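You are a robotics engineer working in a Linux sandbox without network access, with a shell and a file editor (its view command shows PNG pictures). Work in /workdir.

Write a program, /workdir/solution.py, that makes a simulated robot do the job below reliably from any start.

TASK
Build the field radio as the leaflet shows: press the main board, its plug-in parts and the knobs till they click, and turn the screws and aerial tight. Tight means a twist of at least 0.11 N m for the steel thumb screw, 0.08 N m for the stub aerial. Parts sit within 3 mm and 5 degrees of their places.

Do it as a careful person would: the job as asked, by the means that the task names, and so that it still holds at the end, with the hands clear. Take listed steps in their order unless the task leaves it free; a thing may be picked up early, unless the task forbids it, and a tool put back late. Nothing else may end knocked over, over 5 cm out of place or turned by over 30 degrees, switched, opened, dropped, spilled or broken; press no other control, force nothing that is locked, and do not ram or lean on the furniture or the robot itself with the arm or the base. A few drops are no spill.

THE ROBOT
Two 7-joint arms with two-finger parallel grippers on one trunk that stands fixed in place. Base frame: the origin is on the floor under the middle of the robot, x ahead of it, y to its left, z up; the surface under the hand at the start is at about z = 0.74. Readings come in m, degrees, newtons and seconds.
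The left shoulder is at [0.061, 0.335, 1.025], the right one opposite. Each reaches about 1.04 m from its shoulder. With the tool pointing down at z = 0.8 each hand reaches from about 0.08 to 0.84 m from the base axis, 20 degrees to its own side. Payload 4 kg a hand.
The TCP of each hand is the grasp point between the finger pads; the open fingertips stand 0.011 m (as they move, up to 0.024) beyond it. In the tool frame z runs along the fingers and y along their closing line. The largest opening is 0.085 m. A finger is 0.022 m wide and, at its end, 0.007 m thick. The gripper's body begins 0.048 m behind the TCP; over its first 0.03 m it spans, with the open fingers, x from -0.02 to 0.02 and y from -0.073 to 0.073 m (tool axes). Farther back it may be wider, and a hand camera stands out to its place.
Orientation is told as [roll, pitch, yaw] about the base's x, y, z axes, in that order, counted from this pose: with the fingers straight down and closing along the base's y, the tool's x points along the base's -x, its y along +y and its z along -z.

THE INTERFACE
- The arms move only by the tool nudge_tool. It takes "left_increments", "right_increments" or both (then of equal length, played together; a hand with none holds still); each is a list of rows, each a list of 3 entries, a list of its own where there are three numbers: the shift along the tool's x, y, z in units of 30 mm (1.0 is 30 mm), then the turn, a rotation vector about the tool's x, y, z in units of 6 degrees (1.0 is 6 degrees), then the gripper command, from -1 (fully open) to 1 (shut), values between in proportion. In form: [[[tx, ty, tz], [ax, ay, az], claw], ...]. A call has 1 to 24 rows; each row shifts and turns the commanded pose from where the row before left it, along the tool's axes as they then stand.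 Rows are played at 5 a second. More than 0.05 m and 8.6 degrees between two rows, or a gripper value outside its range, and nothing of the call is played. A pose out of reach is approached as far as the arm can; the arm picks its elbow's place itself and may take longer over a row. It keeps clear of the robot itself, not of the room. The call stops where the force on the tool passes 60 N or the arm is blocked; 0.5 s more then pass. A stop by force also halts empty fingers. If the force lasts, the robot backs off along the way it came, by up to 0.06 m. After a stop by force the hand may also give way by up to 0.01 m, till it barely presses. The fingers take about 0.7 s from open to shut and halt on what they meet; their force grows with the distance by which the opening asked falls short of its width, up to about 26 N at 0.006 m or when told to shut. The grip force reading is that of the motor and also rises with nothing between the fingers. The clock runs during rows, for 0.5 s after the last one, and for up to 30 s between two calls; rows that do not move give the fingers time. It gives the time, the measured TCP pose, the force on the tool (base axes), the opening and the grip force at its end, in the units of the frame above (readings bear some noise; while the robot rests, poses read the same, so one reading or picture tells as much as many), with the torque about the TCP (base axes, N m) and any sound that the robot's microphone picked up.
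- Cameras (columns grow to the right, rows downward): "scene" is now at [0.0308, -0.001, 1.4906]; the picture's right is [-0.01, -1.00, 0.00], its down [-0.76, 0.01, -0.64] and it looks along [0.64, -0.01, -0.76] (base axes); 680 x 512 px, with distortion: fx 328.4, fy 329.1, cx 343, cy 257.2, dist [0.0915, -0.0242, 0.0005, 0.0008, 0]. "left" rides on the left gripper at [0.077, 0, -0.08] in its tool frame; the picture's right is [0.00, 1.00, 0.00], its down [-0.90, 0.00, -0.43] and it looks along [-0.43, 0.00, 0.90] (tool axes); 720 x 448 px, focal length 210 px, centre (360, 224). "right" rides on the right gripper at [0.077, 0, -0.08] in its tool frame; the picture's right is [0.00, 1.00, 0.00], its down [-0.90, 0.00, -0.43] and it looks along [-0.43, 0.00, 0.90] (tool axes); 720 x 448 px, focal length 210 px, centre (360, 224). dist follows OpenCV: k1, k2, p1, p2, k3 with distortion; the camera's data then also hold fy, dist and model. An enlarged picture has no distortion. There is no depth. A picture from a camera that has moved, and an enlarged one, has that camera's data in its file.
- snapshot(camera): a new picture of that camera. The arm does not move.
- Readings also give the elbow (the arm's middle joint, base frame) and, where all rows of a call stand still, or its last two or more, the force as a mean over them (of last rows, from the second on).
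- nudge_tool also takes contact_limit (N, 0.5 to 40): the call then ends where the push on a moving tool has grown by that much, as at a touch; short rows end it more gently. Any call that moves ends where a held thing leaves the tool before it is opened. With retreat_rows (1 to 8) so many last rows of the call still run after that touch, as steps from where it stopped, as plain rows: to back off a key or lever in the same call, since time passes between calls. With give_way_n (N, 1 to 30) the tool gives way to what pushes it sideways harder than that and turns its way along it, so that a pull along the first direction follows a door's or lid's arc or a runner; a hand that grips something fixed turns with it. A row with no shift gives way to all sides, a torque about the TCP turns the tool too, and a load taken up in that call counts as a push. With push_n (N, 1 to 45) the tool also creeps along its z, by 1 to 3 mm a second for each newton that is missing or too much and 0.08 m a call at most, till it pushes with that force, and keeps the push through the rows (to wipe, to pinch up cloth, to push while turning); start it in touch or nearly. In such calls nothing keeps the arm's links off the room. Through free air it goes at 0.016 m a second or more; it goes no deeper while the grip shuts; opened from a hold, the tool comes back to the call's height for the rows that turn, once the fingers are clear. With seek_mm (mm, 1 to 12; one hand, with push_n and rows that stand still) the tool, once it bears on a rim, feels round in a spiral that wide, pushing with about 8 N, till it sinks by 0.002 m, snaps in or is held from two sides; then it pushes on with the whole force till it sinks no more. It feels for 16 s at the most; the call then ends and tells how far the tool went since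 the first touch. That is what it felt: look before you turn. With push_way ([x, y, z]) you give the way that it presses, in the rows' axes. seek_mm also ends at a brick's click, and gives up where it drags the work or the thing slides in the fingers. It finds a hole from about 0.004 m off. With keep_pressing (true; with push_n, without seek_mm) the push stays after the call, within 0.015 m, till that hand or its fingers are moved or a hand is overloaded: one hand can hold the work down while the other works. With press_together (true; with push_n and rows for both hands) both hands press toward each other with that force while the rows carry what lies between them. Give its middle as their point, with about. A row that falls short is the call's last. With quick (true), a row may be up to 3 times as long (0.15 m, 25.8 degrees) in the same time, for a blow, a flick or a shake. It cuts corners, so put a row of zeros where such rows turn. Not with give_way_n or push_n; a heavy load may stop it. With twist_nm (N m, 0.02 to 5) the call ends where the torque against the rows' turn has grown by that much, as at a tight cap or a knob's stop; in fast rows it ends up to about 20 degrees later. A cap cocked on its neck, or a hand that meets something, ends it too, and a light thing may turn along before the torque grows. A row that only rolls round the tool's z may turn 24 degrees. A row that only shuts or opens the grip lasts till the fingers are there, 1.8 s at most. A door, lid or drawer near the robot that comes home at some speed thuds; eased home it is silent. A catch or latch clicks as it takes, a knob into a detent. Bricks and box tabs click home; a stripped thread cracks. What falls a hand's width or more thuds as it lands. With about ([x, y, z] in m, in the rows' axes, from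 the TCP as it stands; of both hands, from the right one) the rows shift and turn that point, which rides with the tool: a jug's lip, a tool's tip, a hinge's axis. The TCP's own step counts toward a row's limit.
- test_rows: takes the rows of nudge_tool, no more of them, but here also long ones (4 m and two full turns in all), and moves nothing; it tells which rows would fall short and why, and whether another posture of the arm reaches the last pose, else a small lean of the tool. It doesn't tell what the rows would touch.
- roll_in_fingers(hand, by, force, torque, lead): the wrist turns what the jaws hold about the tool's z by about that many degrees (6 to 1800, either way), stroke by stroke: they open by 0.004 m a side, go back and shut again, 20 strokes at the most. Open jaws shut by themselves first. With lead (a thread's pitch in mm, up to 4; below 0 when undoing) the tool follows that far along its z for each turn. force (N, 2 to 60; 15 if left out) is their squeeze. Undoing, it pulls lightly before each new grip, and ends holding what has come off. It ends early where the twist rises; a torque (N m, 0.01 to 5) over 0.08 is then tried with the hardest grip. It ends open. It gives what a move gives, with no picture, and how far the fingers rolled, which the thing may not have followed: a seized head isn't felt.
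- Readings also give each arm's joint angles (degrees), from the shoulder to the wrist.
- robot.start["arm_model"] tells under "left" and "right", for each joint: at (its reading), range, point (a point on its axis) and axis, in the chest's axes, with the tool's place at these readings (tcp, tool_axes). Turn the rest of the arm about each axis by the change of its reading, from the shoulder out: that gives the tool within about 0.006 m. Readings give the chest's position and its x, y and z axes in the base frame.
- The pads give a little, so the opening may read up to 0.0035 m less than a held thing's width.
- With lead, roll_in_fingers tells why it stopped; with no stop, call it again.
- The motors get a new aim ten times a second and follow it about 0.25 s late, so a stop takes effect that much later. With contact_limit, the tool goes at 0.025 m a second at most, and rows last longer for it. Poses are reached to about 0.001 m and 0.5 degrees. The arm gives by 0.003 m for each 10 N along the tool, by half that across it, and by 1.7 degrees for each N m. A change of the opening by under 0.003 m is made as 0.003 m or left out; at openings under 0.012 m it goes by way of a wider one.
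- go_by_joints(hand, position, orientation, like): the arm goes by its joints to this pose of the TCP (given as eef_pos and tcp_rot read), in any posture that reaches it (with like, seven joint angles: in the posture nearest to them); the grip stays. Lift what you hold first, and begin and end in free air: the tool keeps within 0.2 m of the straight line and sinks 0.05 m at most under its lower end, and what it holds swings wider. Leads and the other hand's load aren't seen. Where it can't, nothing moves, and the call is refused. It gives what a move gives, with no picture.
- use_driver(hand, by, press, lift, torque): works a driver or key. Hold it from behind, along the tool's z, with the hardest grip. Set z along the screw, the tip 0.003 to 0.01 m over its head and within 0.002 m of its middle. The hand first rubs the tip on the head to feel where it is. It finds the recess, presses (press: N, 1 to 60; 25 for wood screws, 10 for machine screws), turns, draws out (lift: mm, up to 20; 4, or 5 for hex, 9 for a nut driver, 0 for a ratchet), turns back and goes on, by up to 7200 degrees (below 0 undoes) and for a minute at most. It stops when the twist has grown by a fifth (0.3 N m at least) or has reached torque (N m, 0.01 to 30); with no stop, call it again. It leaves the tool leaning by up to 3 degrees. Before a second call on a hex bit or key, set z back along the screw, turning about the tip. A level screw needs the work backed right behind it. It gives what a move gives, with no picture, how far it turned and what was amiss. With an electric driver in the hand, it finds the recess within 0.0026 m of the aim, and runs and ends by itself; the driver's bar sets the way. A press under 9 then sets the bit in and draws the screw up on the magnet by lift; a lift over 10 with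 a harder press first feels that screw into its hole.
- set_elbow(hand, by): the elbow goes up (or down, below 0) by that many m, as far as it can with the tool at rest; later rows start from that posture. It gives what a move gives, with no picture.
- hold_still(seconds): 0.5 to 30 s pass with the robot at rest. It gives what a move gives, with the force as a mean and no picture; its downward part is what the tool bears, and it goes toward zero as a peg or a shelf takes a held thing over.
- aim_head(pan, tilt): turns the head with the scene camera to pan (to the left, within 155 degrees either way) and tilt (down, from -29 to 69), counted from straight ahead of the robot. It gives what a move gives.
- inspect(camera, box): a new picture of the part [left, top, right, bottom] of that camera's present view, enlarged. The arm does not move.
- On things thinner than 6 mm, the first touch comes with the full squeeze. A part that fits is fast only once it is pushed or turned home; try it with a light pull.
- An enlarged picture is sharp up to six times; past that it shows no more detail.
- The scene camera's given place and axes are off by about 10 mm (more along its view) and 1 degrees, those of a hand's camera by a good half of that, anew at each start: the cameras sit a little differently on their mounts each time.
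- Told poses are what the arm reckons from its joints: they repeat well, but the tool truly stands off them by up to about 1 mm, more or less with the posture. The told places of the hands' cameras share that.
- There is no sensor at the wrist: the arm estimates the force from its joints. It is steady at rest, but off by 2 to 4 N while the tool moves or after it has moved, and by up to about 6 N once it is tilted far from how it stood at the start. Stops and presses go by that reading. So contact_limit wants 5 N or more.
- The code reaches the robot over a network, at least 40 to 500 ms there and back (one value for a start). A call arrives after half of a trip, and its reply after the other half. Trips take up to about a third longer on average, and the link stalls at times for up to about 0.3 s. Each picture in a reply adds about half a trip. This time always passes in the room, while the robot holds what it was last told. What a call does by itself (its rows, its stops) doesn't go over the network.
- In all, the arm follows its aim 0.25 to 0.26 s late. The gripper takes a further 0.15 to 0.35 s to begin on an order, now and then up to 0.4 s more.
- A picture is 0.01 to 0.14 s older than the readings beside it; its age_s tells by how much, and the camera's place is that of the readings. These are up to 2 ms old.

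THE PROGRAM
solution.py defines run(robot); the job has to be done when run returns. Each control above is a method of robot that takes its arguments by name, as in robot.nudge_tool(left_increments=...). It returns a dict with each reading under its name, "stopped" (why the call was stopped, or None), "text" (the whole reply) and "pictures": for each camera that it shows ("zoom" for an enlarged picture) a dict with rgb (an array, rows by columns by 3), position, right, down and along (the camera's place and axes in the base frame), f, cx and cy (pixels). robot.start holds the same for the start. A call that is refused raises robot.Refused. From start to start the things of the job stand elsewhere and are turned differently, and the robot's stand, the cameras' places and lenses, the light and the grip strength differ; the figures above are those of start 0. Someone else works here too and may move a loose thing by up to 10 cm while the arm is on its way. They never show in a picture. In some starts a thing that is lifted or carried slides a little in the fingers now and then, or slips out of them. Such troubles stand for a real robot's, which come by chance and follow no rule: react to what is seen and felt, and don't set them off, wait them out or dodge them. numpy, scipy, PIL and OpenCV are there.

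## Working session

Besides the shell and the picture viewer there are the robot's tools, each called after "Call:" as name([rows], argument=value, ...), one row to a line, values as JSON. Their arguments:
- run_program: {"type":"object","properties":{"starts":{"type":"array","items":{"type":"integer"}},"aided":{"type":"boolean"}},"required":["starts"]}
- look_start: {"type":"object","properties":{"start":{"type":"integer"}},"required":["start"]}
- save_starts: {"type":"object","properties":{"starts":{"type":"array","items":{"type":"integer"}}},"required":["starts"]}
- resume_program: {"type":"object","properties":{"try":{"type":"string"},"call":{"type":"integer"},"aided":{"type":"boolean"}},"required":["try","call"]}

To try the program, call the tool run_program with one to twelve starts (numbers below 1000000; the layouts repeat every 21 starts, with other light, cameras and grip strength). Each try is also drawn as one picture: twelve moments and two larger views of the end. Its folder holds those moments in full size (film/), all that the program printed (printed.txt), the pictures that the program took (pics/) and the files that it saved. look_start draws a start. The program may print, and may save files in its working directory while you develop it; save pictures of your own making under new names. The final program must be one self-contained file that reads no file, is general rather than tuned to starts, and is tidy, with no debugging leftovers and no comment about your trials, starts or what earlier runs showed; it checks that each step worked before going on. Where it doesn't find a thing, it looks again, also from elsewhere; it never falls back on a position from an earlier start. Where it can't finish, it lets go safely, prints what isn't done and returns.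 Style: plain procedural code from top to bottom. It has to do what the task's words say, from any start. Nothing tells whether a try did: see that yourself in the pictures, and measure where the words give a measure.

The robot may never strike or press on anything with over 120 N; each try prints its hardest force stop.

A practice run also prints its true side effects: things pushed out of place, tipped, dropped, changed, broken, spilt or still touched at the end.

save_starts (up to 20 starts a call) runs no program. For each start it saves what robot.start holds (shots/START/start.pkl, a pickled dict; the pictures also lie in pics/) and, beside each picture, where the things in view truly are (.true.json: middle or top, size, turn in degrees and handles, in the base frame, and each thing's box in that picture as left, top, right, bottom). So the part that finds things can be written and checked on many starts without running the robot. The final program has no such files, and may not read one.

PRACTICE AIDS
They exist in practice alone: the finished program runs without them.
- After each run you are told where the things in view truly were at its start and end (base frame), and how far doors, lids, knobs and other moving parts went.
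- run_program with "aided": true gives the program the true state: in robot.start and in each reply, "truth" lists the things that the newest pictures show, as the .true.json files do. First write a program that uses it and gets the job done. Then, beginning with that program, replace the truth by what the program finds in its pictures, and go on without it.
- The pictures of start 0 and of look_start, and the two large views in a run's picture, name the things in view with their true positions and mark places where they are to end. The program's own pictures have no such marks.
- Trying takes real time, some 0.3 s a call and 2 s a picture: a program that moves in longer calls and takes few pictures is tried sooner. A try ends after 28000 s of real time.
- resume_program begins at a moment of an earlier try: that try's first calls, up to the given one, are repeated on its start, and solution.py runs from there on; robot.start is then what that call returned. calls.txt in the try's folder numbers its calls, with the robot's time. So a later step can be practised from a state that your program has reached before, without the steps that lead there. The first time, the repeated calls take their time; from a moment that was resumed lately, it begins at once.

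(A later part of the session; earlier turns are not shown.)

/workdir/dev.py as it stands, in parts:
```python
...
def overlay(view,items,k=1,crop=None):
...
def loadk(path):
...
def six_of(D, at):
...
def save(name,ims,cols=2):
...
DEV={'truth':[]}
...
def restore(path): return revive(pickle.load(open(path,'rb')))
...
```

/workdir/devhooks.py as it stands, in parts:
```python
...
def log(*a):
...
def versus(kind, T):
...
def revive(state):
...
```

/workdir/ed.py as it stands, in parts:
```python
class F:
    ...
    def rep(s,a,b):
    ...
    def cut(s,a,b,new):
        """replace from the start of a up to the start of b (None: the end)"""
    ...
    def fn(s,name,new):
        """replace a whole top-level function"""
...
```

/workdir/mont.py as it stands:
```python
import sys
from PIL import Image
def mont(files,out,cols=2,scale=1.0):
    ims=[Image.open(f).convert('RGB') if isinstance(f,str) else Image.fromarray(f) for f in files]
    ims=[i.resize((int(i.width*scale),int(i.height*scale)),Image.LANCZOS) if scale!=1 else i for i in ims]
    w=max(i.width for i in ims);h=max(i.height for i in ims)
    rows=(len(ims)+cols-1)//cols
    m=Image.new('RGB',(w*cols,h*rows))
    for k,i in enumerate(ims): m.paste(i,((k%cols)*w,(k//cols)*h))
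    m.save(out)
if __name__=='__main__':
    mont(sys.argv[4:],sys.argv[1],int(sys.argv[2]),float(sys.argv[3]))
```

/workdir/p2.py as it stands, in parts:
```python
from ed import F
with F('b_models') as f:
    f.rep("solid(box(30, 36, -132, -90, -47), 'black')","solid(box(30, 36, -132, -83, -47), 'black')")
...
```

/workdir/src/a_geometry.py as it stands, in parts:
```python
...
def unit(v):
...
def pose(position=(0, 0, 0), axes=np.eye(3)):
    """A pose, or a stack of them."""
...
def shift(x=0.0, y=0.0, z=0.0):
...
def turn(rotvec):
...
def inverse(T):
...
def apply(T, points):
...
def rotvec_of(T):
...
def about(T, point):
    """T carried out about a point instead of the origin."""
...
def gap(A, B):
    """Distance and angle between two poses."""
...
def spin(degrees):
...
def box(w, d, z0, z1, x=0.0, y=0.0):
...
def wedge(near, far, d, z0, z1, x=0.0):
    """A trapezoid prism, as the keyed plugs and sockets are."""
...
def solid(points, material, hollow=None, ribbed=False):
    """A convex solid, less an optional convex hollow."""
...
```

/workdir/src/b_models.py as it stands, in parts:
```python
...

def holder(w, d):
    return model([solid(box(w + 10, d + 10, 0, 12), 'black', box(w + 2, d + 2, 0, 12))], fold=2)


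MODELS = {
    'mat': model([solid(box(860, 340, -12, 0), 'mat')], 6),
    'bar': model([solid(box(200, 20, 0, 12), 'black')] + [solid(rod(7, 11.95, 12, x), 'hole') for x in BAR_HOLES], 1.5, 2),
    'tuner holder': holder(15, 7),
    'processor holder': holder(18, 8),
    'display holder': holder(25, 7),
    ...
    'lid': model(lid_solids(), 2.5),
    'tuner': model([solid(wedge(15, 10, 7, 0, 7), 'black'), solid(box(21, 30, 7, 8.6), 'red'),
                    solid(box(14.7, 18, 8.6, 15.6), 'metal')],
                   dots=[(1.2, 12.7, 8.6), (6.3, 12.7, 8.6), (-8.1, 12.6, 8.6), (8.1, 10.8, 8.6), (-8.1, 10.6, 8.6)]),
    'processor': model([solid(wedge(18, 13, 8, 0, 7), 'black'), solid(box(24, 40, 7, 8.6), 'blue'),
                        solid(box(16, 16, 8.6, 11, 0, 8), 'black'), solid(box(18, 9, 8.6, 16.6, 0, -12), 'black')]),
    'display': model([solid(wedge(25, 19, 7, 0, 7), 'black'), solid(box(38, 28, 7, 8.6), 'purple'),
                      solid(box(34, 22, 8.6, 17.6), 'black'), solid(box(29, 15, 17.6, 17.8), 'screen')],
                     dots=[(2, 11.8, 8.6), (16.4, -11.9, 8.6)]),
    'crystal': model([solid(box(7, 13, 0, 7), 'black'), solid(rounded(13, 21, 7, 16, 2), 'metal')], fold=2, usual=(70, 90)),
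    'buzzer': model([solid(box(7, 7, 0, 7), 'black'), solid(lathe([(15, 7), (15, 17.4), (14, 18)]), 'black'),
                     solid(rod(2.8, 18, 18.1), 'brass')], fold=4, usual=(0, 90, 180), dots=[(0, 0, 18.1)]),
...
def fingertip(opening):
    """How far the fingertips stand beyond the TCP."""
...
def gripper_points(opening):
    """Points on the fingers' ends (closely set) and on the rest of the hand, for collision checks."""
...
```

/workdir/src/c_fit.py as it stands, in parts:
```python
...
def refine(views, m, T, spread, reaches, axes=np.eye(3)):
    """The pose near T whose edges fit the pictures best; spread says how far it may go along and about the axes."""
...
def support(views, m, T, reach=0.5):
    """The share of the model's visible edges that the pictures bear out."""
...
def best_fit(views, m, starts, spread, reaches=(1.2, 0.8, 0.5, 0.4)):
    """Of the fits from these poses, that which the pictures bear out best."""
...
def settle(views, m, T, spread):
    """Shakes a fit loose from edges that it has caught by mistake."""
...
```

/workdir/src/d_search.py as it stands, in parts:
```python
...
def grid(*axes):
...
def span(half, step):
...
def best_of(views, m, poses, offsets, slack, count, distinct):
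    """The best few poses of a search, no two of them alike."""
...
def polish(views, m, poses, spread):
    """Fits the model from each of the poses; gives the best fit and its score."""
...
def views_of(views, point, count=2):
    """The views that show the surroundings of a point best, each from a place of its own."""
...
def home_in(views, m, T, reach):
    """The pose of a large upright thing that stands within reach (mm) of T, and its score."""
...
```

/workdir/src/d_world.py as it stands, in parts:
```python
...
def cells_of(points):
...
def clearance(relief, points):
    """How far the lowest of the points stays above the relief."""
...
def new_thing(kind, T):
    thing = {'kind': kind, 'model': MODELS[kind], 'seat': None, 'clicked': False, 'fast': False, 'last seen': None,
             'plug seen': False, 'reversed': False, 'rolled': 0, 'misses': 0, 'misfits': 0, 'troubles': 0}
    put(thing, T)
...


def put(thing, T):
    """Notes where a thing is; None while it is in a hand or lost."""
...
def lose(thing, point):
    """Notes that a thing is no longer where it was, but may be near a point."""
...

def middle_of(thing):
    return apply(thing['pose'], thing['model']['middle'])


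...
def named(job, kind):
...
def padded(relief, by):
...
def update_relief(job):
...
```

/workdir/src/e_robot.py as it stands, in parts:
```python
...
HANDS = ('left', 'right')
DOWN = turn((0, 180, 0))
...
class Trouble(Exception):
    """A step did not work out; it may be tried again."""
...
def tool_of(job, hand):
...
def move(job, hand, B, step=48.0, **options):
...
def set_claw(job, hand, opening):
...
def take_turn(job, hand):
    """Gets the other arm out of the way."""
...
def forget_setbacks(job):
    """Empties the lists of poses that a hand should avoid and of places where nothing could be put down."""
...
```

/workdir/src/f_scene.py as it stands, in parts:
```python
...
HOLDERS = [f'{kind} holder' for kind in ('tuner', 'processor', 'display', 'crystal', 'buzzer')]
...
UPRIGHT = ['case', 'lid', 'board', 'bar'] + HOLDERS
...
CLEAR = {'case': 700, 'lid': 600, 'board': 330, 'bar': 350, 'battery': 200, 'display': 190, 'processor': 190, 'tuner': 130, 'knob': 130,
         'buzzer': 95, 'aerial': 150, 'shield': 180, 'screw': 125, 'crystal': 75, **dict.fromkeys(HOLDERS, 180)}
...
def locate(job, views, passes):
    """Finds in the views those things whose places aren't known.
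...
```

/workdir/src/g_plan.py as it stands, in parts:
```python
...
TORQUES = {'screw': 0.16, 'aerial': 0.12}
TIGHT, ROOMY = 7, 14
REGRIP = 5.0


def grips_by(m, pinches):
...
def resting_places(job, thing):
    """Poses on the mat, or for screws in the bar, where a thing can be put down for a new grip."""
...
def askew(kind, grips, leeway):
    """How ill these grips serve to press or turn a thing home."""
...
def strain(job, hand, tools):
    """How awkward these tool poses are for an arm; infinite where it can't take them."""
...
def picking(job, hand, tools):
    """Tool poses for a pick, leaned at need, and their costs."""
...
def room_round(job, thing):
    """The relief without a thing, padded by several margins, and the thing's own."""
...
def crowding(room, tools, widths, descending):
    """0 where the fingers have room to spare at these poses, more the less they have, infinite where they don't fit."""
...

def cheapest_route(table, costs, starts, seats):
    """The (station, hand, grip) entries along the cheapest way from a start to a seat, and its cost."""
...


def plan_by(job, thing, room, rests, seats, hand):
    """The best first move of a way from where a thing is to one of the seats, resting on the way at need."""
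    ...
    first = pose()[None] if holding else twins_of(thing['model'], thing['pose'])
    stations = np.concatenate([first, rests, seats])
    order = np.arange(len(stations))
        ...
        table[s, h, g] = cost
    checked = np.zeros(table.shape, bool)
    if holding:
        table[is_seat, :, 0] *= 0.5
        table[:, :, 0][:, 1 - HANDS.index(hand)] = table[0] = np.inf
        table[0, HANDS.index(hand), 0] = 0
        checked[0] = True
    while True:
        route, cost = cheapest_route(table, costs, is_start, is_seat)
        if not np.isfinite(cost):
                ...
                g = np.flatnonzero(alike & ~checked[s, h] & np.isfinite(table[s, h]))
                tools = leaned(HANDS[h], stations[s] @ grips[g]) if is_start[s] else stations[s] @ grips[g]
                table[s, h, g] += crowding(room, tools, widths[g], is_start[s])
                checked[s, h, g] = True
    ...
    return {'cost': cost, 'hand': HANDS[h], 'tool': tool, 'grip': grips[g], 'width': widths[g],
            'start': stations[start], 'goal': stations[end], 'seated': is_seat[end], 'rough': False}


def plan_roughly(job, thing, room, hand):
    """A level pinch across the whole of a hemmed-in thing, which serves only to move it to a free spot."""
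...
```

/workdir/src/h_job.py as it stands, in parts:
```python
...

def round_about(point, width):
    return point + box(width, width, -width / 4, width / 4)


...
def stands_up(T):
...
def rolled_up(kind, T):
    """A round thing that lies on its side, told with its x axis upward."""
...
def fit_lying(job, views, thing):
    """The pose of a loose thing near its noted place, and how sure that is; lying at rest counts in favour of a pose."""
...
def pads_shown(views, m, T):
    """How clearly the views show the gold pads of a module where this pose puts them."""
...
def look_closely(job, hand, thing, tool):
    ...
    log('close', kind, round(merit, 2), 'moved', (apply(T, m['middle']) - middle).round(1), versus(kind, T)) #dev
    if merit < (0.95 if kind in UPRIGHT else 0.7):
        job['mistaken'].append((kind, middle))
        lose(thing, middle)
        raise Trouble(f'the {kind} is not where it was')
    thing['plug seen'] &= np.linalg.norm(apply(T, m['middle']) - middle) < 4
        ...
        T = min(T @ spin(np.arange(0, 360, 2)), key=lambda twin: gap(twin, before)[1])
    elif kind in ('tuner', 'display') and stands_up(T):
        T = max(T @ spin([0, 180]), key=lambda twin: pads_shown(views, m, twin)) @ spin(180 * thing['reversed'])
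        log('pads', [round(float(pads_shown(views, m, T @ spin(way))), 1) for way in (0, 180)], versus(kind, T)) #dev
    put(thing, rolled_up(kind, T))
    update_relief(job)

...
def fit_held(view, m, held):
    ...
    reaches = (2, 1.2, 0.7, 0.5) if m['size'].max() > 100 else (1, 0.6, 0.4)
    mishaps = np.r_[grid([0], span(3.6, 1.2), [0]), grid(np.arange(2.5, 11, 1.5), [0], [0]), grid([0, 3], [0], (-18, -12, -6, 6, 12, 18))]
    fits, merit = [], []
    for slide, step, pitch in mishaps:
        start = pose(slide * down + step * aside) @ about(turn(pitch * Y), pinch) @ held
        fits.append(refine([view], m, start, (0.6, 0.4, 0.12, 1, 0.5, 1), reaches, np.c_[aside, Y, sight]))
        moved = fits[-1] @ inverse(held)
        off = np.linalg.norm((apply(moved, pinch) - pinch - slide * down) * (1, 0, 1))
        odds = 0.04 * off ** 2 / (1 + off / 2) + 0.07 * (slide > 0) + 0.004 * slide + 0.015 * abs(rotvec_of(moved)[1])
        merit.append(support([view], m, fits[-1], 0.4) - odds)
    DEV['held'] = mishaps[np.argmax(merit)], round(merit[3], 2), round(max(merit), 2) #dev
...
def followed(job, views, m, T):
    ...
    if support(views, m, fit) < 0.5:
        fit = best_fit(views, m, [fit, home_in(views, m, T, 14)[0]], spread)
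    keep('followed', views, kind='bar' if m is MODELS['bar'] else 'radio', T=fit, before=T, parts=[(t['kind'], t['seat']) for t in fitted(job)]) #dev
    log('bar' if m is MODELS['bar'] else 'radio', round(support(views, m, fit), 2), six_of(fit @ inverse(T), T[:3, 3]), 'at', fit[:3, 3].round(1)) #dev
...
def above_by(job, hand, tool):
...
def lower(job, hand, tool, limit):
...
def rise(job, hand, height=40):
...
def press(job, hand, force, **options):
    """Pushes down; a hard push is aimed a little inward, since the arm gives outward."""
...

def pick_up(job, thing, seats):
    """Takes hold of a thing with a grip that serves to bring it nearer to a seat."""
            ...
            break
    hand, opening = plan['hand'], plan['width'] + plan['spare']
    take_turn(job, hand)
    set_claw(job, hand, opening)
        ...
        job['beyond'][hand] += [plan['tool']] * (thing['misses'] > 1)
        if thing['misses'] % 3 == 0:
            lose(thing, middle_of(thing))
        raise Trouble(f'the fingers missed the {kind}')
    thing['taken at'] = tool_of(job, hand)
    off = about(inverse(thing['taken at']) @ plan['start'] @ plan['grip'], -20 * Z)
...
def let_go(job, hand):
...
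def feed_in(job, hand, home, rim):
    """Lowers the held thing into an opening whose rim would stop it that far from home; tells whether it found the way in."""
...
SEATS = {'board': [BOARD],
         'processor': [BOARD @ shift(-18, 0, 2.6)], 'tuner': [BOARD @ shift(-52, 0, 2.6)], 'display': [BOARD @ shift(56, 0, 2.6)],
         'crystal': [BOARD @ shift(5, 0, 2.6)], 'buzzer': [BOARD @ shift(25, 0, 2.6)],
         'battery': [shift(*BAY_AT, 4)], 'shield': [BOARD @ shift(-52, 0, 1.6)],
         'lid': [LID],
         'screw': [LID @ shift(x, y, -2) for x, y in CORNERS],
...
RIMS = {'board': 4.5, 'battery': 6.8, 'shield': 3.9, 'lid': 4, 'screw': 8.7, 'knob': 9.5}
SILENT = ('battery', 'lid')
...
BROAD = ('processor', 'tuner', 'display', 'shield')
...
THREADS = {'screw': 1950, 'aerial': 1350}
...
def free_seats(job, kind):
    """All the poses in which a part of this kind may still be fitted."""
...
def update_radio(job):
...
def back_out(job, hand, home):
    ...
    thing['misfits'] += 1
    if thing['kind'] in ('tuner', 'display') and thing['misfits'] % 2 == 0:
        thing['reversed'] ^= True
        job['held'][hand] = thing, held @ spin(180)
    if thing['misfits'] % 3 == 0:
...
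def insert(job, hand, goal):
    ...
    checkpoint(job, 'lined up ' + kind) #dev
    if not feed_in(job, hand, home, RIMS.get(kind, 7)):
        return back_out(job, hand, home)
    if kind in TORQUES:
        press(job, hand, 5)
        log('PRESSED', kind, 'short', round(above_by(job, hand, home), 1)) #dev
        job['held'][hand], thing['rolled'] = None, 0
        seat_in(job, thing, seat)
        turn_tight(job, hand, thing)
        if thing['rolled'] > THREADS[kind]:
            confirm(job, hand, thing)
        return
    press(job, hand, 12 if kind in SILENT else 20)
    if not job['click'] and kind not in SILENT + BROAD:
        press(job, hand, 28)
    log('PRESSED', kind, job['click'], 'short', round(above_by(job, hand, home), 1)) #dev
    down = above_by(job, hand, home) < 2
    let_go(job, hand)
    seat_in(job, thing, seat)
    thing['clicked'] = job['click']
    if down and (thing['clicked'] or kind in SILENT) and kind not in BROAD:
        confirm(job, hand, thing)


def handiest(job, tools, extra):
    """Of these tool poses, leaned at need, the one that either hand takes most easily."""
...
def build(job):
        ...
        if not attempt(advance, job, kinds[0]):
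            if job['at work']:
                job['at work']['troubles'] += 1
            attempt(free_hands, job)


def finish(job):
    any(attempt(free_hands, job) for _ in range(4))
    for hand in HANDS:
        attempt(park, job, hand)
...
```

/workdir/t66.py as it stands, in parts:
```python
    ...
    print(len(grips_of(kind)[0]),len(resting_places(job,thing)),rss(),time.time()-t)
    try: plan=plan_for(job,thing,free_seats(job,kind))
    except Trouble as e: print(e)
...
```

```bash
cd /workdir && export OMP_NUM_THREADS=1 OPENBLAS_NUM_THREADS=1 && cat > /tmp/e.py <<'E'
from ed import F
with F('b_models') as f:
    f.rep('''def holder(w, d):''','''def plug(near, far, d):
    return solid(np.vstack([wedge(near - 1.3, far - 1.3, d - 1.3, 0, 0), wedge(near, far, d, 1, 7)]), 'black')


def holder(w, d):''')
    f.rep("solid(wedge(15, 10, 7, 0, 7), 'black')","plug(15, 10, 7)")
    f.rep("solid(wedge(18, 13, 8, 0, 7), 'black')","plug(18, 13, 8)")
    f.rep("solid(wedge(25, 19, 7, 0, 7), 'black')","plug(25, 19, 7)")
    f.rep("solid(box(7, 13, 0, 7), 'black')","plug(7, 7, 13)")
    f.rep("solid(box(7, 7, 0, 7), 'black')","plug(7, 7, 7)")
with F('g_plan') as f:
    f.fn('cheapest_route','''
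def cheapest_route(table, costs, resting):
    """The (station, hand, grip) entries along the cheapest way from a start to a seat, and its cost.

    The table's stations are the starts, then a slice of resting places, then the seats.
    """
    onward = np.where(np.arange(len(table)) < resting.stop, np.inf, 0).astype(np.float32)
    direct = finish = table[resting.stop:].min(0) + costs
    for regrips in range(4):
        total = table[:resting.start] + finish
        if regrips == 3 or total.min() < REGRIP * (regrips + 1):
            break
        onward[resting] = REGRIP + (table[resting] + finish).min((1, 2), initial=np.inf)
        finish = np.minimum(direct, (table[resting] + onward[resting, None, None]).min(0, initial=np.inf) + costs)
    station, hand, grip = np.unravel_index(total.argmin(), total.shape)
    route = [(station, hand, grip)]
    while np.isfinite(total.min()) and len(route) < 10:
        station = (table[:, hand, grip] + onward).argmin()
        route.append((station, hand, grip))
        if station >= resting.stop:
            break
        hand, grip = np.unravel_index((table[station] + finish).argmin(), finish.shape)
        route.append((station, hand, grip))
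    return route, total.min()
''')
    f.cut("    stations = np.concatenate([first, rests, seats])","    checked = np.zeros(table.shape, bool)",'''    stations, resting = np.concatenate([first, rests, seats]), slice(len(first), len(first) + len(rests))
    seating = askew(kind, grips, 8 * (holding & (np.arange(len(grips)) == 0)))
    detour = gap(stations, tool_of(job, hand) if holding else first[0])[0] + gap(stations, seats[0])[0]
    table = np.full((len(stations), 2, len(grips)), np.inf, np.float32)
    for (s, station), (h, name) in itertools.product(enumerate(stations), enumerate(HANDS)):
        g = (grips[:, :3, 2] @ station[2, :3] < -0.48) & (np.isfinite(seating) | (s < resting.stop))
        if s >= resting.start:
            table[s, h, g] = strain(job, name, station @ grips[g]) + (detour[s] / 1500 if s < resting.stop else seating[g])
        elif not holding:
            tools, table[s, h, g] = picking(job, name, station @ grips[g])
            if hand:
                table[s, h, g] += gap(tools, tool_of(job, name))[1].clip(max=90) / 90 if name == hand else 2
''')
    f.rep('''        table[is_seat, :, 0] *= 0.5
        table[:, :, 0][:, 1 - HANDS.index(hand)] = table[0] = np.inf
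''','''        table[resting.stop:, :, 0] *= 0.5
        table[:, 1 - HANDS.index(hand), 0] = np.inf
''')
    f.rep("cheapest_route(table, costs, is_start, is_seat)","cheapest_route(table, np.float32(costs), resting)")
    f.rep("stations[s] @ grips[g]) if is_start[s] else","stations[s] @ grips[g]) if s < resting.start else")
    f.rep("crowding(room, tools, widths[g], is_start[s])","crowding(room, tools, widths[g], s < resting.start)")
    f.rep("'seated': is_seat[end], 'rough': False}","'seated': end >= resting.stop, 'rough': False}")
    f.rep("REGRIP = 5.0\n","REGRIP = 5.0\nSHOVE = 10\n")
    f.fn('plan_for','''
def plan_shove(job, thing, room):
    """A level push with the shut fingers that gives a hemmed-in thing more room; its stroke is None where no push would help."""
    skin, middle = apply(thing['pose'], thing['model']['faces'][:, 0]), middle_of(thing)
    free = cv2.distanceTransform(np.uint8((room[0] < skin[:, 2].min() + 4) & job['bench']), cv2.DIST_L2, 5)
    fingers, plans = np.vstack(gripper_points(0)), []
    for axes, hand in itertools.product(spin(np.arange(0, 360, 15)) @ DOWN, HANDS):
        way = axes[:3, 1]
        along = (skin - middle) @ way
        tools, cost = picking(job, hand, pose(middle + np.outer(np.linspace(along.min() - 10, 0, 8), way) + fingertip(0) * Z) @ axes)
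        lift = 1.5 - clearance(room[1], apply(tools, fingers)).min()
        touched = along[skin[:, 2] > middle[2] + lift + 2]
        gain = (free[cells_of(middle + SHOVE * way)] - free[cells_of(middle)]) * (len(touched) > 5)
        plans.append({'cost': cost[0] - gain, 'hand': hand, 'tool': shift(z=lift) @ tools[0],
                      'stroke': way * (SHOVE + 3 + touched.min() - along.min()) if gain > 3 and np.isfinite(cost[0]) else None})
    log('route', thing['kind'], 'SHOVE', [(p['hand'], round(p['cost'], 1), p['tool'][:3, 3].round(1), p['stroke']) for p in sorted(plans, key=lambda p: p['cost'])[:1]]) #dev
    return min(plans, key=lambda plan: plan['cost'])


def plan_for(job, thing, seats, hand=None):
    """How to go on with a thing that lies loose or is held by the hand."""
    room = room_round(job, thing)
    plan = plan_by(job, thing, room, np.zeros((0, 4, 4)), seats, hand)
    if plan['cost'] > REGRIP + 4:
        plan = plan_by(job, thing, room, resting_places(job, thing), seats, hand)
    if not np.isfinite(plan['cost']):
        if thing['pose'] is None:
            forget_setbacks(job)
            raise Trouble(f"there is no way to bring the {thing['kind']} to its place")
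        plan = plan_roughly(job, thing, room, hand)
    if not np.isfinite(plan['cost']):
        return plan_shove(job, thing, room)
    plan['spare'] = TIGHT if crowding(room, plan['tool'][None], plan['width'][None], True)[0] else ROOMY
    return plan
''')
with F('d_world') as f:
    f.rep("'plug seen': False, 'reversed': False,","'plug seen': False, 'pads read': False, 'reversed': False,")
    f.rep('''def middle_of(thing):''','''def dismiss(job, thing):
    """Notes that a thing was mistaken for being where it is noted."""
    job['mistaken'].append((thing['kind'], middle_of(thing)))
    lose(thing, middle_of(thing))


def middle_of(thing):''')
with F('h_job') as f:
    f.rep('''    if merit < (0.95 if kind in UPRIGHT else 0.7):
        job['mistaken'].append((kind, middle))
        lose(thing, middle)
''','''    if merit < (0.95 if kind in UPRIGHT else 0.75):
        dismiss(job, thing)
''')
    f.cut("    elif kind in ('tuner', 'display') and stands_up(T):","    put(thing, rolled_up(kind, T))",'''    elif kind in PADDED:
        ahead = pads_shown(views, m, T) - pads_shown(views, m, T @ spin(180))
        thing['pads read'] = abs(ahead) > 1 or stands_up(T)
        T = T @ spin(180 * (thing['pads read'] and (ahead < 0) != thing['reversed']))
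        log('pads', round(float(ahead), 1), thing['reversed'], versus(kind, T)) #dev
''')
    f.rep('''def round_about(point, width):''','''# From above, only their gold pads tell which way round these keyed modules lie.
PADDED = ('tuner', 'display')


def round_about(point, width):''')
    f.rep('''    mishaps = np.r_[grid([0], span(3.6, 1.2), [0]), grid(np.arange(2.5, 11, 1.5), [0], [0]), grid([0, 3], [0], (-18, -12, -6, 6, 12, 18))]
''','''    mishaps = np.r_[grid([0], span(3.6, 1.2)), grid(np.arange(2.5, 11, 1.5), [0])]
''')
    f.rep('''    for slide, step, pitch in mishaps:
        start = pose(slide * down + step * aside) @ about(turn(pitch * Y), pinch) @ held
        fits.append(refine([view], m, start, (0.6, 0.4, 0.12, 1, 0.5, 1), reaches, np.c_[aside, Y, sight]))
        moved = fits[-1] @ inverse(held)
        off = np.linalg.norm((apply(moved, pinch) - pinch - slide * down) * (1, 0, 1))
        odds = 0.04 * off ** 2 / (1 + off / 2) + 0.07 * (slide > 0) + 0.004 * slide + 0.015 * abs(rotvec_of(moved)[1])
''','''    for slide, step in mishaps:
        start = pose(slide * down + step * aside) @ held
        fits.append(refine([view], m, start, (0.6, 0.4, 0.12, 1, 0.5, 1), reaches, np.c_[aside, Y, sight]))
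        off = np.linalg.norm((apply(fits[-1] @ inverse(held), pinch) - pinch - slide * down) * (1, 0, 1))
        odds = 0.04 * off ** 2 / (1 + off / 2) + 0.07 * (slide > 0) + 0.004 * slide
''')
    f.rep('''        fit = best_fit(views, m, [fit, home_in(views, m, T, 14)[0]], spread)
''','''        far = best_fit(views, m, best_of(views, m, T @ spin(span(6, 1.5)), grid(span(15, 1), span(15, 1), [0]), 1, 4, 2), spread)
        fit = far if support(views, m, far) > support(views, m, fit) + 0.15 else fit
''')
    f.rep('''def pick_up(job, thing, seats):''','''def shove(job, thing, plan):
    """Pushes a thing that can't be pinched where it lies."""
    hand, stroke = plan['hand'], plan['stroke']
    forget_setbacks(job)
    if stroke is None:
        raise Trouble(f"there is no way to take hold of the {thing['kind']}")
    take_turn(job, hand)
    set_claw(job, hand, 0)
    if lower(job, hand, plan['tool'], 8) < 3:
        move(job, hand, pose(stroke) @ plan['tool'], 3, contact_limit=8)
        put(thing, pose(SHOVE * unit(stroke)) @ thing['pose'])
        update_relief(job)
    rise(job, hand)


def pick_up(job, thing, seats):''')
    f.rep('''            break
    hand, opening = plan['hand'], plan['width'] + plan['spare']''','''            break
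    if 'stroke' in plan:
        return shove(job, thing, plan)
    hand, opening = plan['hand'], plan['width'] + plan['spare']''')
    f.rep('''        if thing['misses'] % 3 == 0:
            lose(thing, middle_of(thing))
''','')
    f.rep('''    lose(thing, middle_of(thing))
    update_radio(job)
''','''    thing.update({'seat': None, 'fast': False, 'plug seen': False})
    update_radio(job)
''')
    f.rep('''    if thing['kind'] in ('tuner', 'display') and thing['misfits'] % 2 == 0:
        thing['reversed'] ^= True
''','''    if thing['kind'] in PADDED and thing['misfits'] % 2 == 0:
        thing['reversed'] ^= thing['pads read']
''')
    f.cut("    if not feed_in(job, hand, home, RIMS.get(kind, 7)):","def handiest",'''    if not feed_in(job, hand, home, RIMS.get(kind, 7)):
        return back_out(job, hand, home)
    press(job, hand, 5 if kind in TORQUES else 12 if kind in SILENT else 20)
    if not job['click'] and kind not in (*TORQUES, *SILENT, *BROAD):
        press(job, hand, 28)
    short = above_by(job, hand, home)
    log('PRESSED', kind, job['click'], 'short', round(short, 1)) #dev
    if not job['click'] and not -5 < short < (9 if kind in TORQUES else 5):
        return back_out(job, hand, home)
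    if kind in TORQUES:
        job['held'][hand], thing['rolled'] = None, 0
        seat_in(job, thing, seat)
        turn_tight(job, hand, thing)
        home_already = thing['rolled'] > THREADS[kind]
    else:
        let_go(job, hand)
        seat_in(job, thing, seat)
        thing['clicked'] = job['click']
        home_already = short < 2 and (thing['clicked'] or kind in SILENT) and kind not in BROAD
    if home_already:
        confirm(job, hand, thing)


''')
    f.rep('''            if job['at work']:
                job['at work']['troubles'] += 1
            attempt(free_hands, job)
''','''            attempt(free_hands, job)
            if thing := job['at work']:
                thing['troubles'] += 1
                if thing['troubles'] % 4 == 0 and thing['pose'] is not None and thing['seat'] is None:
                    dismiss(job, thing)
''')
E
python /tmp/e.py && python t66.py runs/019_start27/ck/0211.pkl crystal && python t66.py runs/019_start28/ck/0588.pkl screw
```

```text
import 103
restore 134
4560 768 173 0.12444925308227539
route crystal 18.7 [('right', [782.0, -193.0, 759.0], 4), ('right', [662.0, -116.0, 758.0], 0), ('left', [662.0, -116.0, 758.0], 50), ('left', [584.0, 173.0, 752.0], 40), ('left', [584.0, 173.0, 752.0], 0), ('left', [715.0, 177.0, 765.0], 1)]
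219 23.879096269607544
import 103
restore 135
1520 288 172 0.07480049133300781
route screw ROUGH [(inf, None), (np.float64(inf), np.int64(27)), (np.float64(inf), np.int64(27))] [('left', [630.0, -332.0, 756.0], 4), ('right', [630.0, -332.0, 756.0], 4)]
route screw SHOVE [('left', np.float64(-10.0), array([525.5, -10.2, 779. ]), array([-16.2,   0. ,   0. ]))]
258 6.757281064987183
```

```bash
cd /workdir && export OMP_NUM_THREADS=1 OPENBLAS_NUM_THREADS=1 && cat > /tmp/e.py <<'E'
from ed import F
with F('d_search') as f:
    f.t+='''

def find_tipped(views, m, spot):
    """The pose of a large flat thing that has come to lie askew near a spot, and its score."""
    tips = turn(np.r_[grid(span(12, 12), span(12, 12), [0]), 24 * np.array([X, -X])])
    poses = (pose(spot + np.outer(span(12, 12), Z))[:, None, None] @ spin(np.arange(0, 360, 6))[:, None] @ tips @ pose(-m['middle']))
    found = best_of(views[:2], m, poses.reshape(-1, 4, 4), grid(span(48, 6), span(48, 6), [0]), 5, 3, 20)
    for step in (3, 1.5):
        tips = about(turn(grid(span(3 * step, 1.5 * step), span(3 * step, 1.5 * step), span(step, step))), m['middle'])
        poses = pose(np.outer(span(2 * step, 2 * step), Z))[:, None, None] @ found[:, None] @ tips
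        found = best_of(views, m, poses.reshape(-1, 4, 4), grid(span(3 * step, step), span(3 * step, step), [0]), step, 3, 2 * step)
    return polish(views, m, [refine(views, m, T, (5, 5, 8, 8, 8, 3), (4, 3, 2)) for T in found], (3, 3, 5, 5, 5, 2))
'''
E
python /tmp/e.py; cat > t70.py <<'E'
from dev import *
import time,sys
rng=np.random.default_rng(int(sys.argv[1]))
for run in sys.argv[2:]:
    job=restore(sorted(glob.glob(f'runs/{run}/ck/*'))[0]);d=loadk(glob.glob(f'runs/{run}/k/*survey*')[0])
    for kind in ('board','lid'):
        th=named(job,kind)[0];m=th['model'];mid=middle_of(th)
        for _ in range(3):
            tilt=np.r_[rng.uniform(-25,25),rng.uniform(-16,16),0]
            W=shift(z=rng.uniform(0,25))@th['pose']@about(turn(tilt),m['middle'])@inverse(th['pose'])
            views=[{**v,'pose':W@v['pose']} for v in d['views'][4:]]
            spot=np.r_[mid[:2]+rng.uniform(-35,35,2),752+m['size'][2]/2+26]
            seen=views_of(views,spot,4);t=time.time()
            T,s=find_tipped(seen,m,spot)
            print(run,kind,tilt[:2].round(),len(seen),round(s),np.round(gap(T,W@th['pose']),1),round(time.time()-t,1),flush=True)
E
python t70.py 0 019_start23 019_start24 > o1.txt & python t70.py 1 019_start27 019_start31 > o2.txt; wait; cat o1.txt o2.txt
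```

```text
019_start23 board [ 7. -7.] 3 393 [0.6 0.3] 9.2
019_start23 board [21.  3.] 3 372 [0.5 0.2] 8.0
019_start23 board [ 16. -16.] 3 377 [0.5 0.3] 7.4
019_start23 lid [-16.  12.] 3 795 [1.4 3.8] 12.0
019_start23 lid [-24. -12.] 3 797 [0. 0.] 11.4
019_start23 lid [-6. 16.] 3 733 [0.1 0. ] 8.8
019_start24 board [ 9. -4.] 3 388 [0.5 0.1] 5.1
019_start24 board [-9. -0.] 3 131 [1.5 6.6] 7.4
019_start24 board [ 4. -6.] 3 393 [1.1 0.2] 9.0
019_start24 lid [20. -9.] 3 732 [0.1 0. ] 11.9
019_start24 lid [14. -8.] 3 847 [0.3 0.1] 9.3
019_start24 lid [-17.  -2.] 3 798 [0.3 0.1] 10.5
019_start27 board [ 1. 14.] 3 269 [0.2 0.1] 9.2
019_start27 board [-4. 10.] 3 384 [0.1 0.1] 7.4
019_start27 board [13.  1.] 3 183 [3.2 7.3] 8.6
019_start27 lid [ -2. -12.] 3 813 [0.6 0.4] 11.9
019_start27 lid [13. -7.] 3 746 [0.8 0.3] 10.7
019_start27 lid [11.  1.] 3 755 [0.8 0.3] 9.6
019_start31 board [  1. -12.] 3 408 [1.  0.6] 6.1
019_start31 board [ 21. -15.] 3 392 [1.  0.6] 7.1
019_start31 board [ 7. 11.] 3 410 [1.  0.6] 8.3
019_start31 lid [0. 0.] 3 786 [0.2 0.1] 11.6
019_start31 lid [9. 9.] 3 802 [0.1 0.1] 11.0
019_start31 lid [-21.  11.] 3 817 [0.2 0.1] 12.0
```

```bash
cd /workdir && export OMP_NUM_THREADS=1 OPENBLAS_NUM_THREADS=1 && cat > /tmp/e.py <<'E'
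from ed import F
with F('d_search') as f:
    f.rep('''    return polish(views, m, [refine(views, m, T, (5, 5, 8, 8, 8, 3), (4, 3, 2)) for T in found], (3, 3, 5, 5, 5, 2))
''','''    rolled = (found[:, None] @ about(turn(np.outer(span(7, 7), X)), m['middle'])).reshape(-1, 4, 4)
    return polish(views, m, [refine(views, m, T, (5, 5, 8, 8, 8, 3), (4, 3, 2)) for T in rolled], (3, 3, 5, 5, 5, 2))
''')
with F('f_scene') as f:
    f.rep("UPRIGHT = ['case', 'lid', 'board', 'bar'] + HOLDERS\n","PLATES = ['lid', 'board']\nUPRIGHT = ['case', 'bar'] + PLATES + HOLDERS\n")
    f.rep('''(20 if kind in ('case', 'lid', 'board') else 8)''','''(20 if kind in ['case'] + PLATES else 8)''')
    f.rep('''        area = padded(tops - job['ground'], 15) > 1
''','''        area = padded(tops - job['ground'], 100 if kind in PLATES else 15) > 1
''')
    f.rep('''        level = np.median(tops[area]) + 8
''','''        level = np.median(tops[area & job['bench']]) + 8
''')
    f.rep("4 if kind in ('lid', 'board', 'bar') else 2)","4 if kind in ['bar'] + PLATES else 2)")
    f.rep('''10 * (kind in ('lid', 'board'))) @ poses
        return home_in(seen, m, best_of(seen, m, poses, grid(span(40, 5), span(40, 5), [0]), 4, 1, 0)[0], 14)
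''','''10 * (kind in PLATES)) @ poses
        fits = [home_in(seen, m, best_of(seen, m, poses, grid(span(40, 5), span(40, 5), [0]), 4, 1, 0)[0], 14)]
        if kind in PLATES and fits[0][1] < CLEAR[kind] and (job['searches'] or named(job, kind)):
            fits.append(find_tipped(seen, m, np.r_[spot[:2], job['mat'][2, 3] + m['size'][2] / 2 + 26]))
        return max(fits, key=lambda fit: fit[1])
''')
    f.rep("not (on_top and kind in UPRIGHT)]","(kind in SEATS or not on_top)]")
E
python /tmp/e.py; cat > t71.py <<'E'
from dev import *
import time,sys
run,n=sys.argv[1],sys.argv[2]
for f in sorted(glob.glob(f'runs/{run}/k/*'))[5:]:
    if os.path.basename(f)[:4] not in n.split(','): continue
    d=loadk(f);t=time.time()
    if 'search' in f:
        job=revive(d['state'])
        passes=[(0.6, 4, False), (0.45, 8, False), (0.55, 10, True)]
        locate(job,d['views'],passes)
        print(f,[(k,round(s),versus(k,T)) for T,s,k in job['dbg'] if T is not None],time.time()-t)
    else:
        k=int(os.path.basename(f)[:4]);job=restore(max(c for c in glob.glob(f'runs/{run}/ck/*') if int(os.path.basename(c)[:4])<k))
        th=min([x for x in named(job,d['kind']) if x['pose'] is not None],key=lambda x:gap(x['pose'],d['before'])[0]);put(th,d['before'])
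        T,merit=fit_lying(job,d['views'],th);print(f,merit,versus(d['kind'],T),time.time()-t)
        put(th,T);update_relief(job);plan_for(job,th,free_seats(job,d['kind']))
E
python t71.py 019_start24 0105,0188,0167 > o1.txt & python t71.py 019_start24 0320,0302,0434,0451 > o2.txt; wait; cat o1.txt o2.txt | cut -c1-330
```

```text
located board 271 [673. 293. 780.] 11 False
runs/019_start24/k/0105_search_board.pkl [('board', 271, '<err [ 0.2 -0.2 -0.7] yaw 0 tilt 11/11>')] 9.394863843917847
runs/019_start24/k/0167_close_board.pkl 1.0030513965283296 <err [-1.2  0.4 -0. ] yaw -0 tilt 14/11> 13.231932878494263
route board 1.2 [('left', [672.0, 293.0, 776.0], 14), ('left', [714.0, 133.0, 762.0], 0)]
runs/019_start24/k/0188_search_board.pkl [('board', 218, '<err [ 0.1  0.1 -0.1] yaw -0 tilt 10/11>'), ('board', 218, '<err [ 0.1  0.1 -0.1] yaw -0 tilt 10/11>'), ('board', 277, '<err [0.2 0.1 0.1] yaw 0 tilt 10/11>')] 25.17309021949768
runs/019_start24/k/0302_close_board.pkl 0.9784972336866653 <err [-1.   0.4 -0.2] yaw 0 tilt 12/11> 14.104820251464844
route board 1.1 [('left', [672.0, 293.0, 776.0], 12), ('left', [714.0, 133.0, 762.0], 0)]
runs/019_start24/k/0320_search_board.pkl [('board', 304, '<err [ 0.2 -0.5  0.8] yaw 0 tilt 11/11>'), ('board', 304, '<err [ 0.2 -0.5  0.8] yaw 0 tilt 11/11>'), ('board', 257, '<err [0.1 0.2 0.5] yaw 0 tilt 11/11>')] 23.51460886001587
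runs/019_start24/k/0434_close_board.pkl 0.9160721583356697 <err [ 1.6  0.4 -0. ] yaw 0 tilt 14/11> 13.767451047897339
route board 1.1 [('left', [674.0, 293.0, 776.0], 14), ('left', [714.0, 133.0, 762.0], 0)]
runs/019_start24/k/0451_search_board.pkl [('board', 237, '<err [ 0.3 -0.6  0.2] yaw 0 tilt 11/11>'), ('board', 237, '<err [ 0.3 -0.6  0.2] yaw 0 tilt 11/11>'), ('board', 283, '<err [ 0.2 -0.5  0.1] yaw 0 tilt 11/11>')] 20.807450771331787
```

```bash
cd /workdir && export OMP_NUM_THREADS=1 OPENBLAS_NUM_THREADS=1 && cat > t72.py <<'E'
from dev import *
d=loadk('runs/019_start24/k/0320_search_board.pkl');job=revive(d['state'])
m=MODELS['board'];spot=np.array([673,293,781.])
T0,s=find_tipped(views_of(d['views'],spot,4),m,spot)
ims=[]
for n in ('0167','0302','0434'):
    d=loadk(f'runs/019_start24/k/{n}_close_board.pkl');v=d['views']
    T=settle(v,m,refine(v,m,T0,(2,2,2,3,3,3),(2,1.2,0.8)),(1,1,1,3,3,3))
    print(n,versus('board',T),support(v,m,T),[round(support([x],m,T),2) for x in v],six_of(inverse(T0)@T,m['middle']),[x['scale'] for x in v])
    th=named(job,'board')[0];put(th,T0);T2,merit=fit_lying(job,v,th);print('   ',merit,versus('board',T2),DEV['fits'])
    if n=='0434': ims+=[overlay(x,[(m,T)],2,700) for x in v]
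save('a',ims,2)
E
python t72.py
```

```text
0167 <err [-0.1  0.4 -0.2] yaw 0 tilt 11/11> 0.8359842873860104 [np.float64(0.82), np.float64(0.85)] [-1.  -0.1 -0.3  0.6  0.2  0.1] [np.float64(1.62312700973223), np.float64(1.7964760857604583)]
    1.144465565349092 <err [-0.1  0.3 -0.2] yaw 0 tilt 11/11> [('<err [-0.1  0.3 -0.2] yaw 0 tilt 11/11>', 0.84, 203), ('<err [1.3 0.5 0.8] yaw 0 tilt 13/11>', 0.68, 251), ('<err [ -0.2  -1.2 -24.7] yaw 2 tilt 0/11>', 0.33, -148), ('<err [ -0.2   0.9 -24.5] yaw 2 tilt 0/11>', 0.36, -144), ('<err [  1.5   3.5 -24.8] yaw -0 tilt 0/11>', 0.37, -147)]
0302 <err [-0.2  0.3 -0.6] yaw 0 tilt 11/11> 0.8274944620428062 [np.float64(0.8), np.float64(0.85)] [-1.  -0.2 -0.6  0.   0.1  0. ] [np.float64(1.6007734901550166), np.float64(1.7244894734397296)]
    1.139630692177991 <err [-0.1  0.3 -0.5] yaw 0 tilt 11/11> [('<err [-0.1  0.3 -0.5] yaw 0 tilt 11/11>', 0.83, 206), ('<err [1.2 0.5 1. ] yaw 0 tilt 15/11>', 0.68, 239), ('<err [ -0.2  -0.9 -24.9] yaw 2 tilt 0/11>', 0.31, -130), ('<err [ -0.2   0.9 -24.5] yaw 2 tilt 0/11>', 0.37, -120), ('<err [  1.6   3.3 -24.6] yaw -1 tilt 0/11>', 0.38, -127)]
0434 <err [ 0.1  0.3 -0.5] yaw 0 tilt 11/11> 0.8365191967654184 [np.float64(0.8), np.float64(0.87)] [-1.   0.  -0.6 -0.2 -0.   0.1] [np.float64(1.6172052805635933), np.float64(1.837102720478692)]
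    1.1264838954977767 <err [ 0.1  0.3 -0.5] yaw 0 tilt 11/11> [('<err [ 0.1  0.3 -0.5] yaw 0 tilt 11/11>', 0.84, 192), ('<err [-1.4  0.4 -0.1] yaw 0 tilt 14/11>', 0.65, 197), ('<err [  0.5   2.  -24.6] yaw 0 tilt 0/11>', 0.33, -202), ('<err [  0.4   2.  -24.6] yaw -0 tilt 0/11>', 0.35, -199), ('<err [ -1.4   1.3 -24.6] yaw 2 tilt 0/11>', 0.37, -154)]
```

View /workdir/v/a.png

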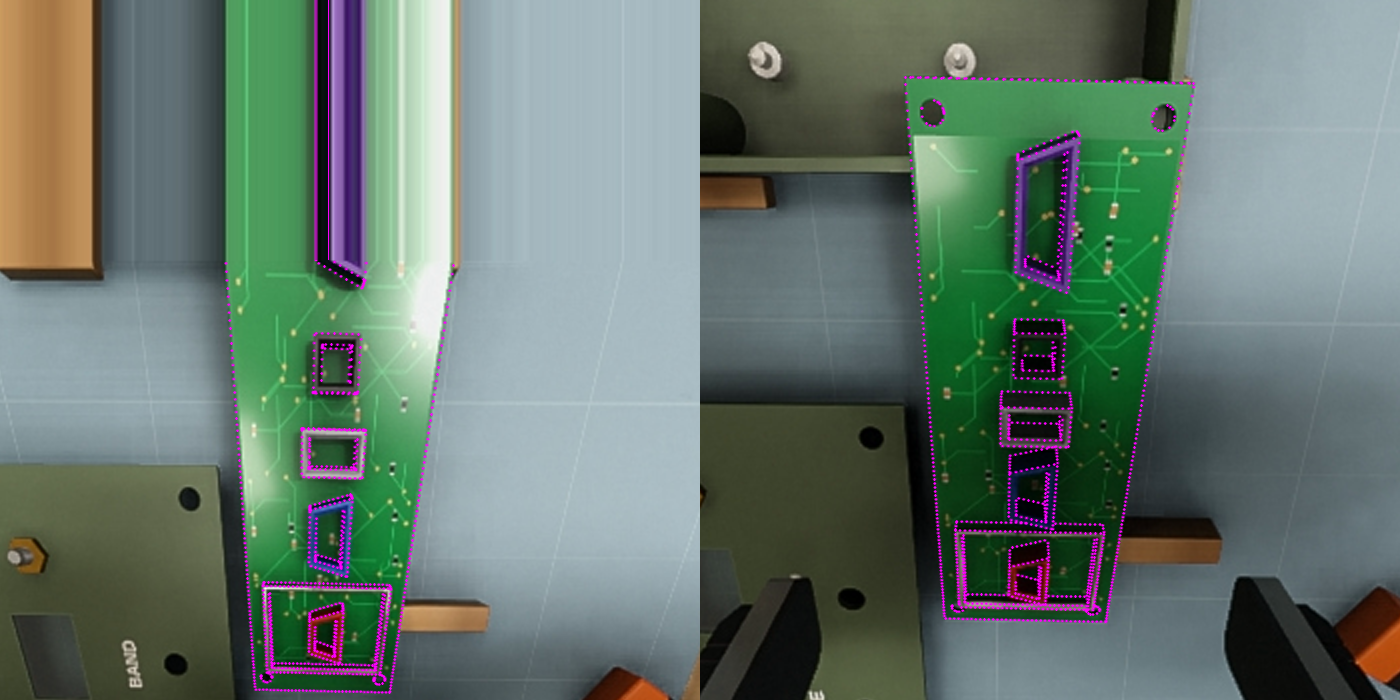

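```bash
cd /workdir && export OMP_NUM_THREADS=1 OPENBLAS_NUM_THREADS=1 && cat > /tmp/e.py <<'E'
from ed import F
with F('d_search') as f:
    f.rep('''span(7, 7), X)), m['middle'])).reshape(-1, 4, 4)
    return polish(views, m, [refine(views, m, T, (5, 5, 8, 8, 8, 3), (4, 3, 2)) for T in rolled], (3, 3, 5, 5, 5, 2))
''','''span(10, 5), X)), m['middle'])).reshape(-1, 4, 4)
    return polish(views, m, [best_fit(views, m, rolled, (5, 5, 8, 8, 8, 3), (3, 2, 1.2, 0.8, 0.5))], (1, 1, 1, 1, 1, 1))
''')
E
python /tmp/e.py; (python t71.py 019_start24 0105,0167,0302,0434;python t70.py 1 019_start27 ) > o1.txt & python t70.py 0 019_start23 019_start24 > o2.txt; wait; cat o1.txt o2.txt | cut -c1-200
```

```text
located board 276 [673. 293. 780.] 11 False
runs/019_start24/k/0105_search_board.pkl [('board', 276, '<err [ 0.2 -0.2 -0.6] yaw 0 tilt 11/11>')] 12.263747930526733
runs/019_start24/k/0167_close_board.pkl 1.1489432362957224 <err [-0.1  0.3 -0.2] yaw 0 tilt 11/11> 14.86304259300232
route board 1.1 [('left', [673.0, 292.0, 776.0], 11), ('left', [714.0, 133.0, 762.0], 0)]
runs/019_start24/k/0302_close_board.pkl 1.1462773422047159 <err [-0.2  0.3 -0.5] yaw 0 tilt 11/11> 15.287752389907837
route board 1.1 [('left', [673.0, 292.0, 776.0], 11), ('left', [714.0, 133.0, 762.0], 0)]
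runs/019_start24/k/0434_close_board.pkl 1.1270988123865098 <err [ 0.1  0.3 -0.5] yaw 0 tilt 11/11> 14.48286771774292
route board 1.1 [('left', [673.0, 292.0, 776.0], 11), ('left', [714.0, 133.0, 762.0], 0)]
019_start27 board [ 1. 14.] 3 268 [0.3 0.1] 10.2
019_start27 board [-4. 10.] 3 379 [0.2 0.4] 8.9
019_start27 board [13.  1.] 3 215 [3.9 2.3] 8.3
019_start27 lid [ -2. -12.] 3 810 [0.6 0.4] 11.9
019_start27 lid [13. -7.] 3 745 [0.8 0.3] 12.8
019_start27 lid [11.  1.] 3 755 [0.8 0.3] 9.9
019_start23 board [ 7. -7.] 3 395 [0.6 0.3] 11.8
019_start23 board [21.  3.] 3 371 [0.5 0.2] 9.7
019_start23 board [ 16. -16.] 3 377 [0.6 0.3] 9.2
019_start23 lid [-16.  12.] 3 819 [0. 0.] 11.4
019_start23 lid [-24. -12.] 3 797 [0. 0.] 12.3
019_start23 lid [-6. 16.] 3 736 [0.1 0. ] 10.1
019_start24 board [ 9. -4.] 3 391 [1.1 0.2] 9.2
019_start24 board [-9. -0.] 3 117 [2. 3.] 7.6
019_start24 board [ 4. -6.] 3 393 [1.1 0.2] 8.4
019_start24 lid [20. -9.] 3 732 [0.1 0. ] 11.2
019_start24 lid [14. -8.] 3 847 [0.3 0.1] 11.5
019_start24 lid [-17.  -2.] 3 797 [0.3 0.1] 9.3
```

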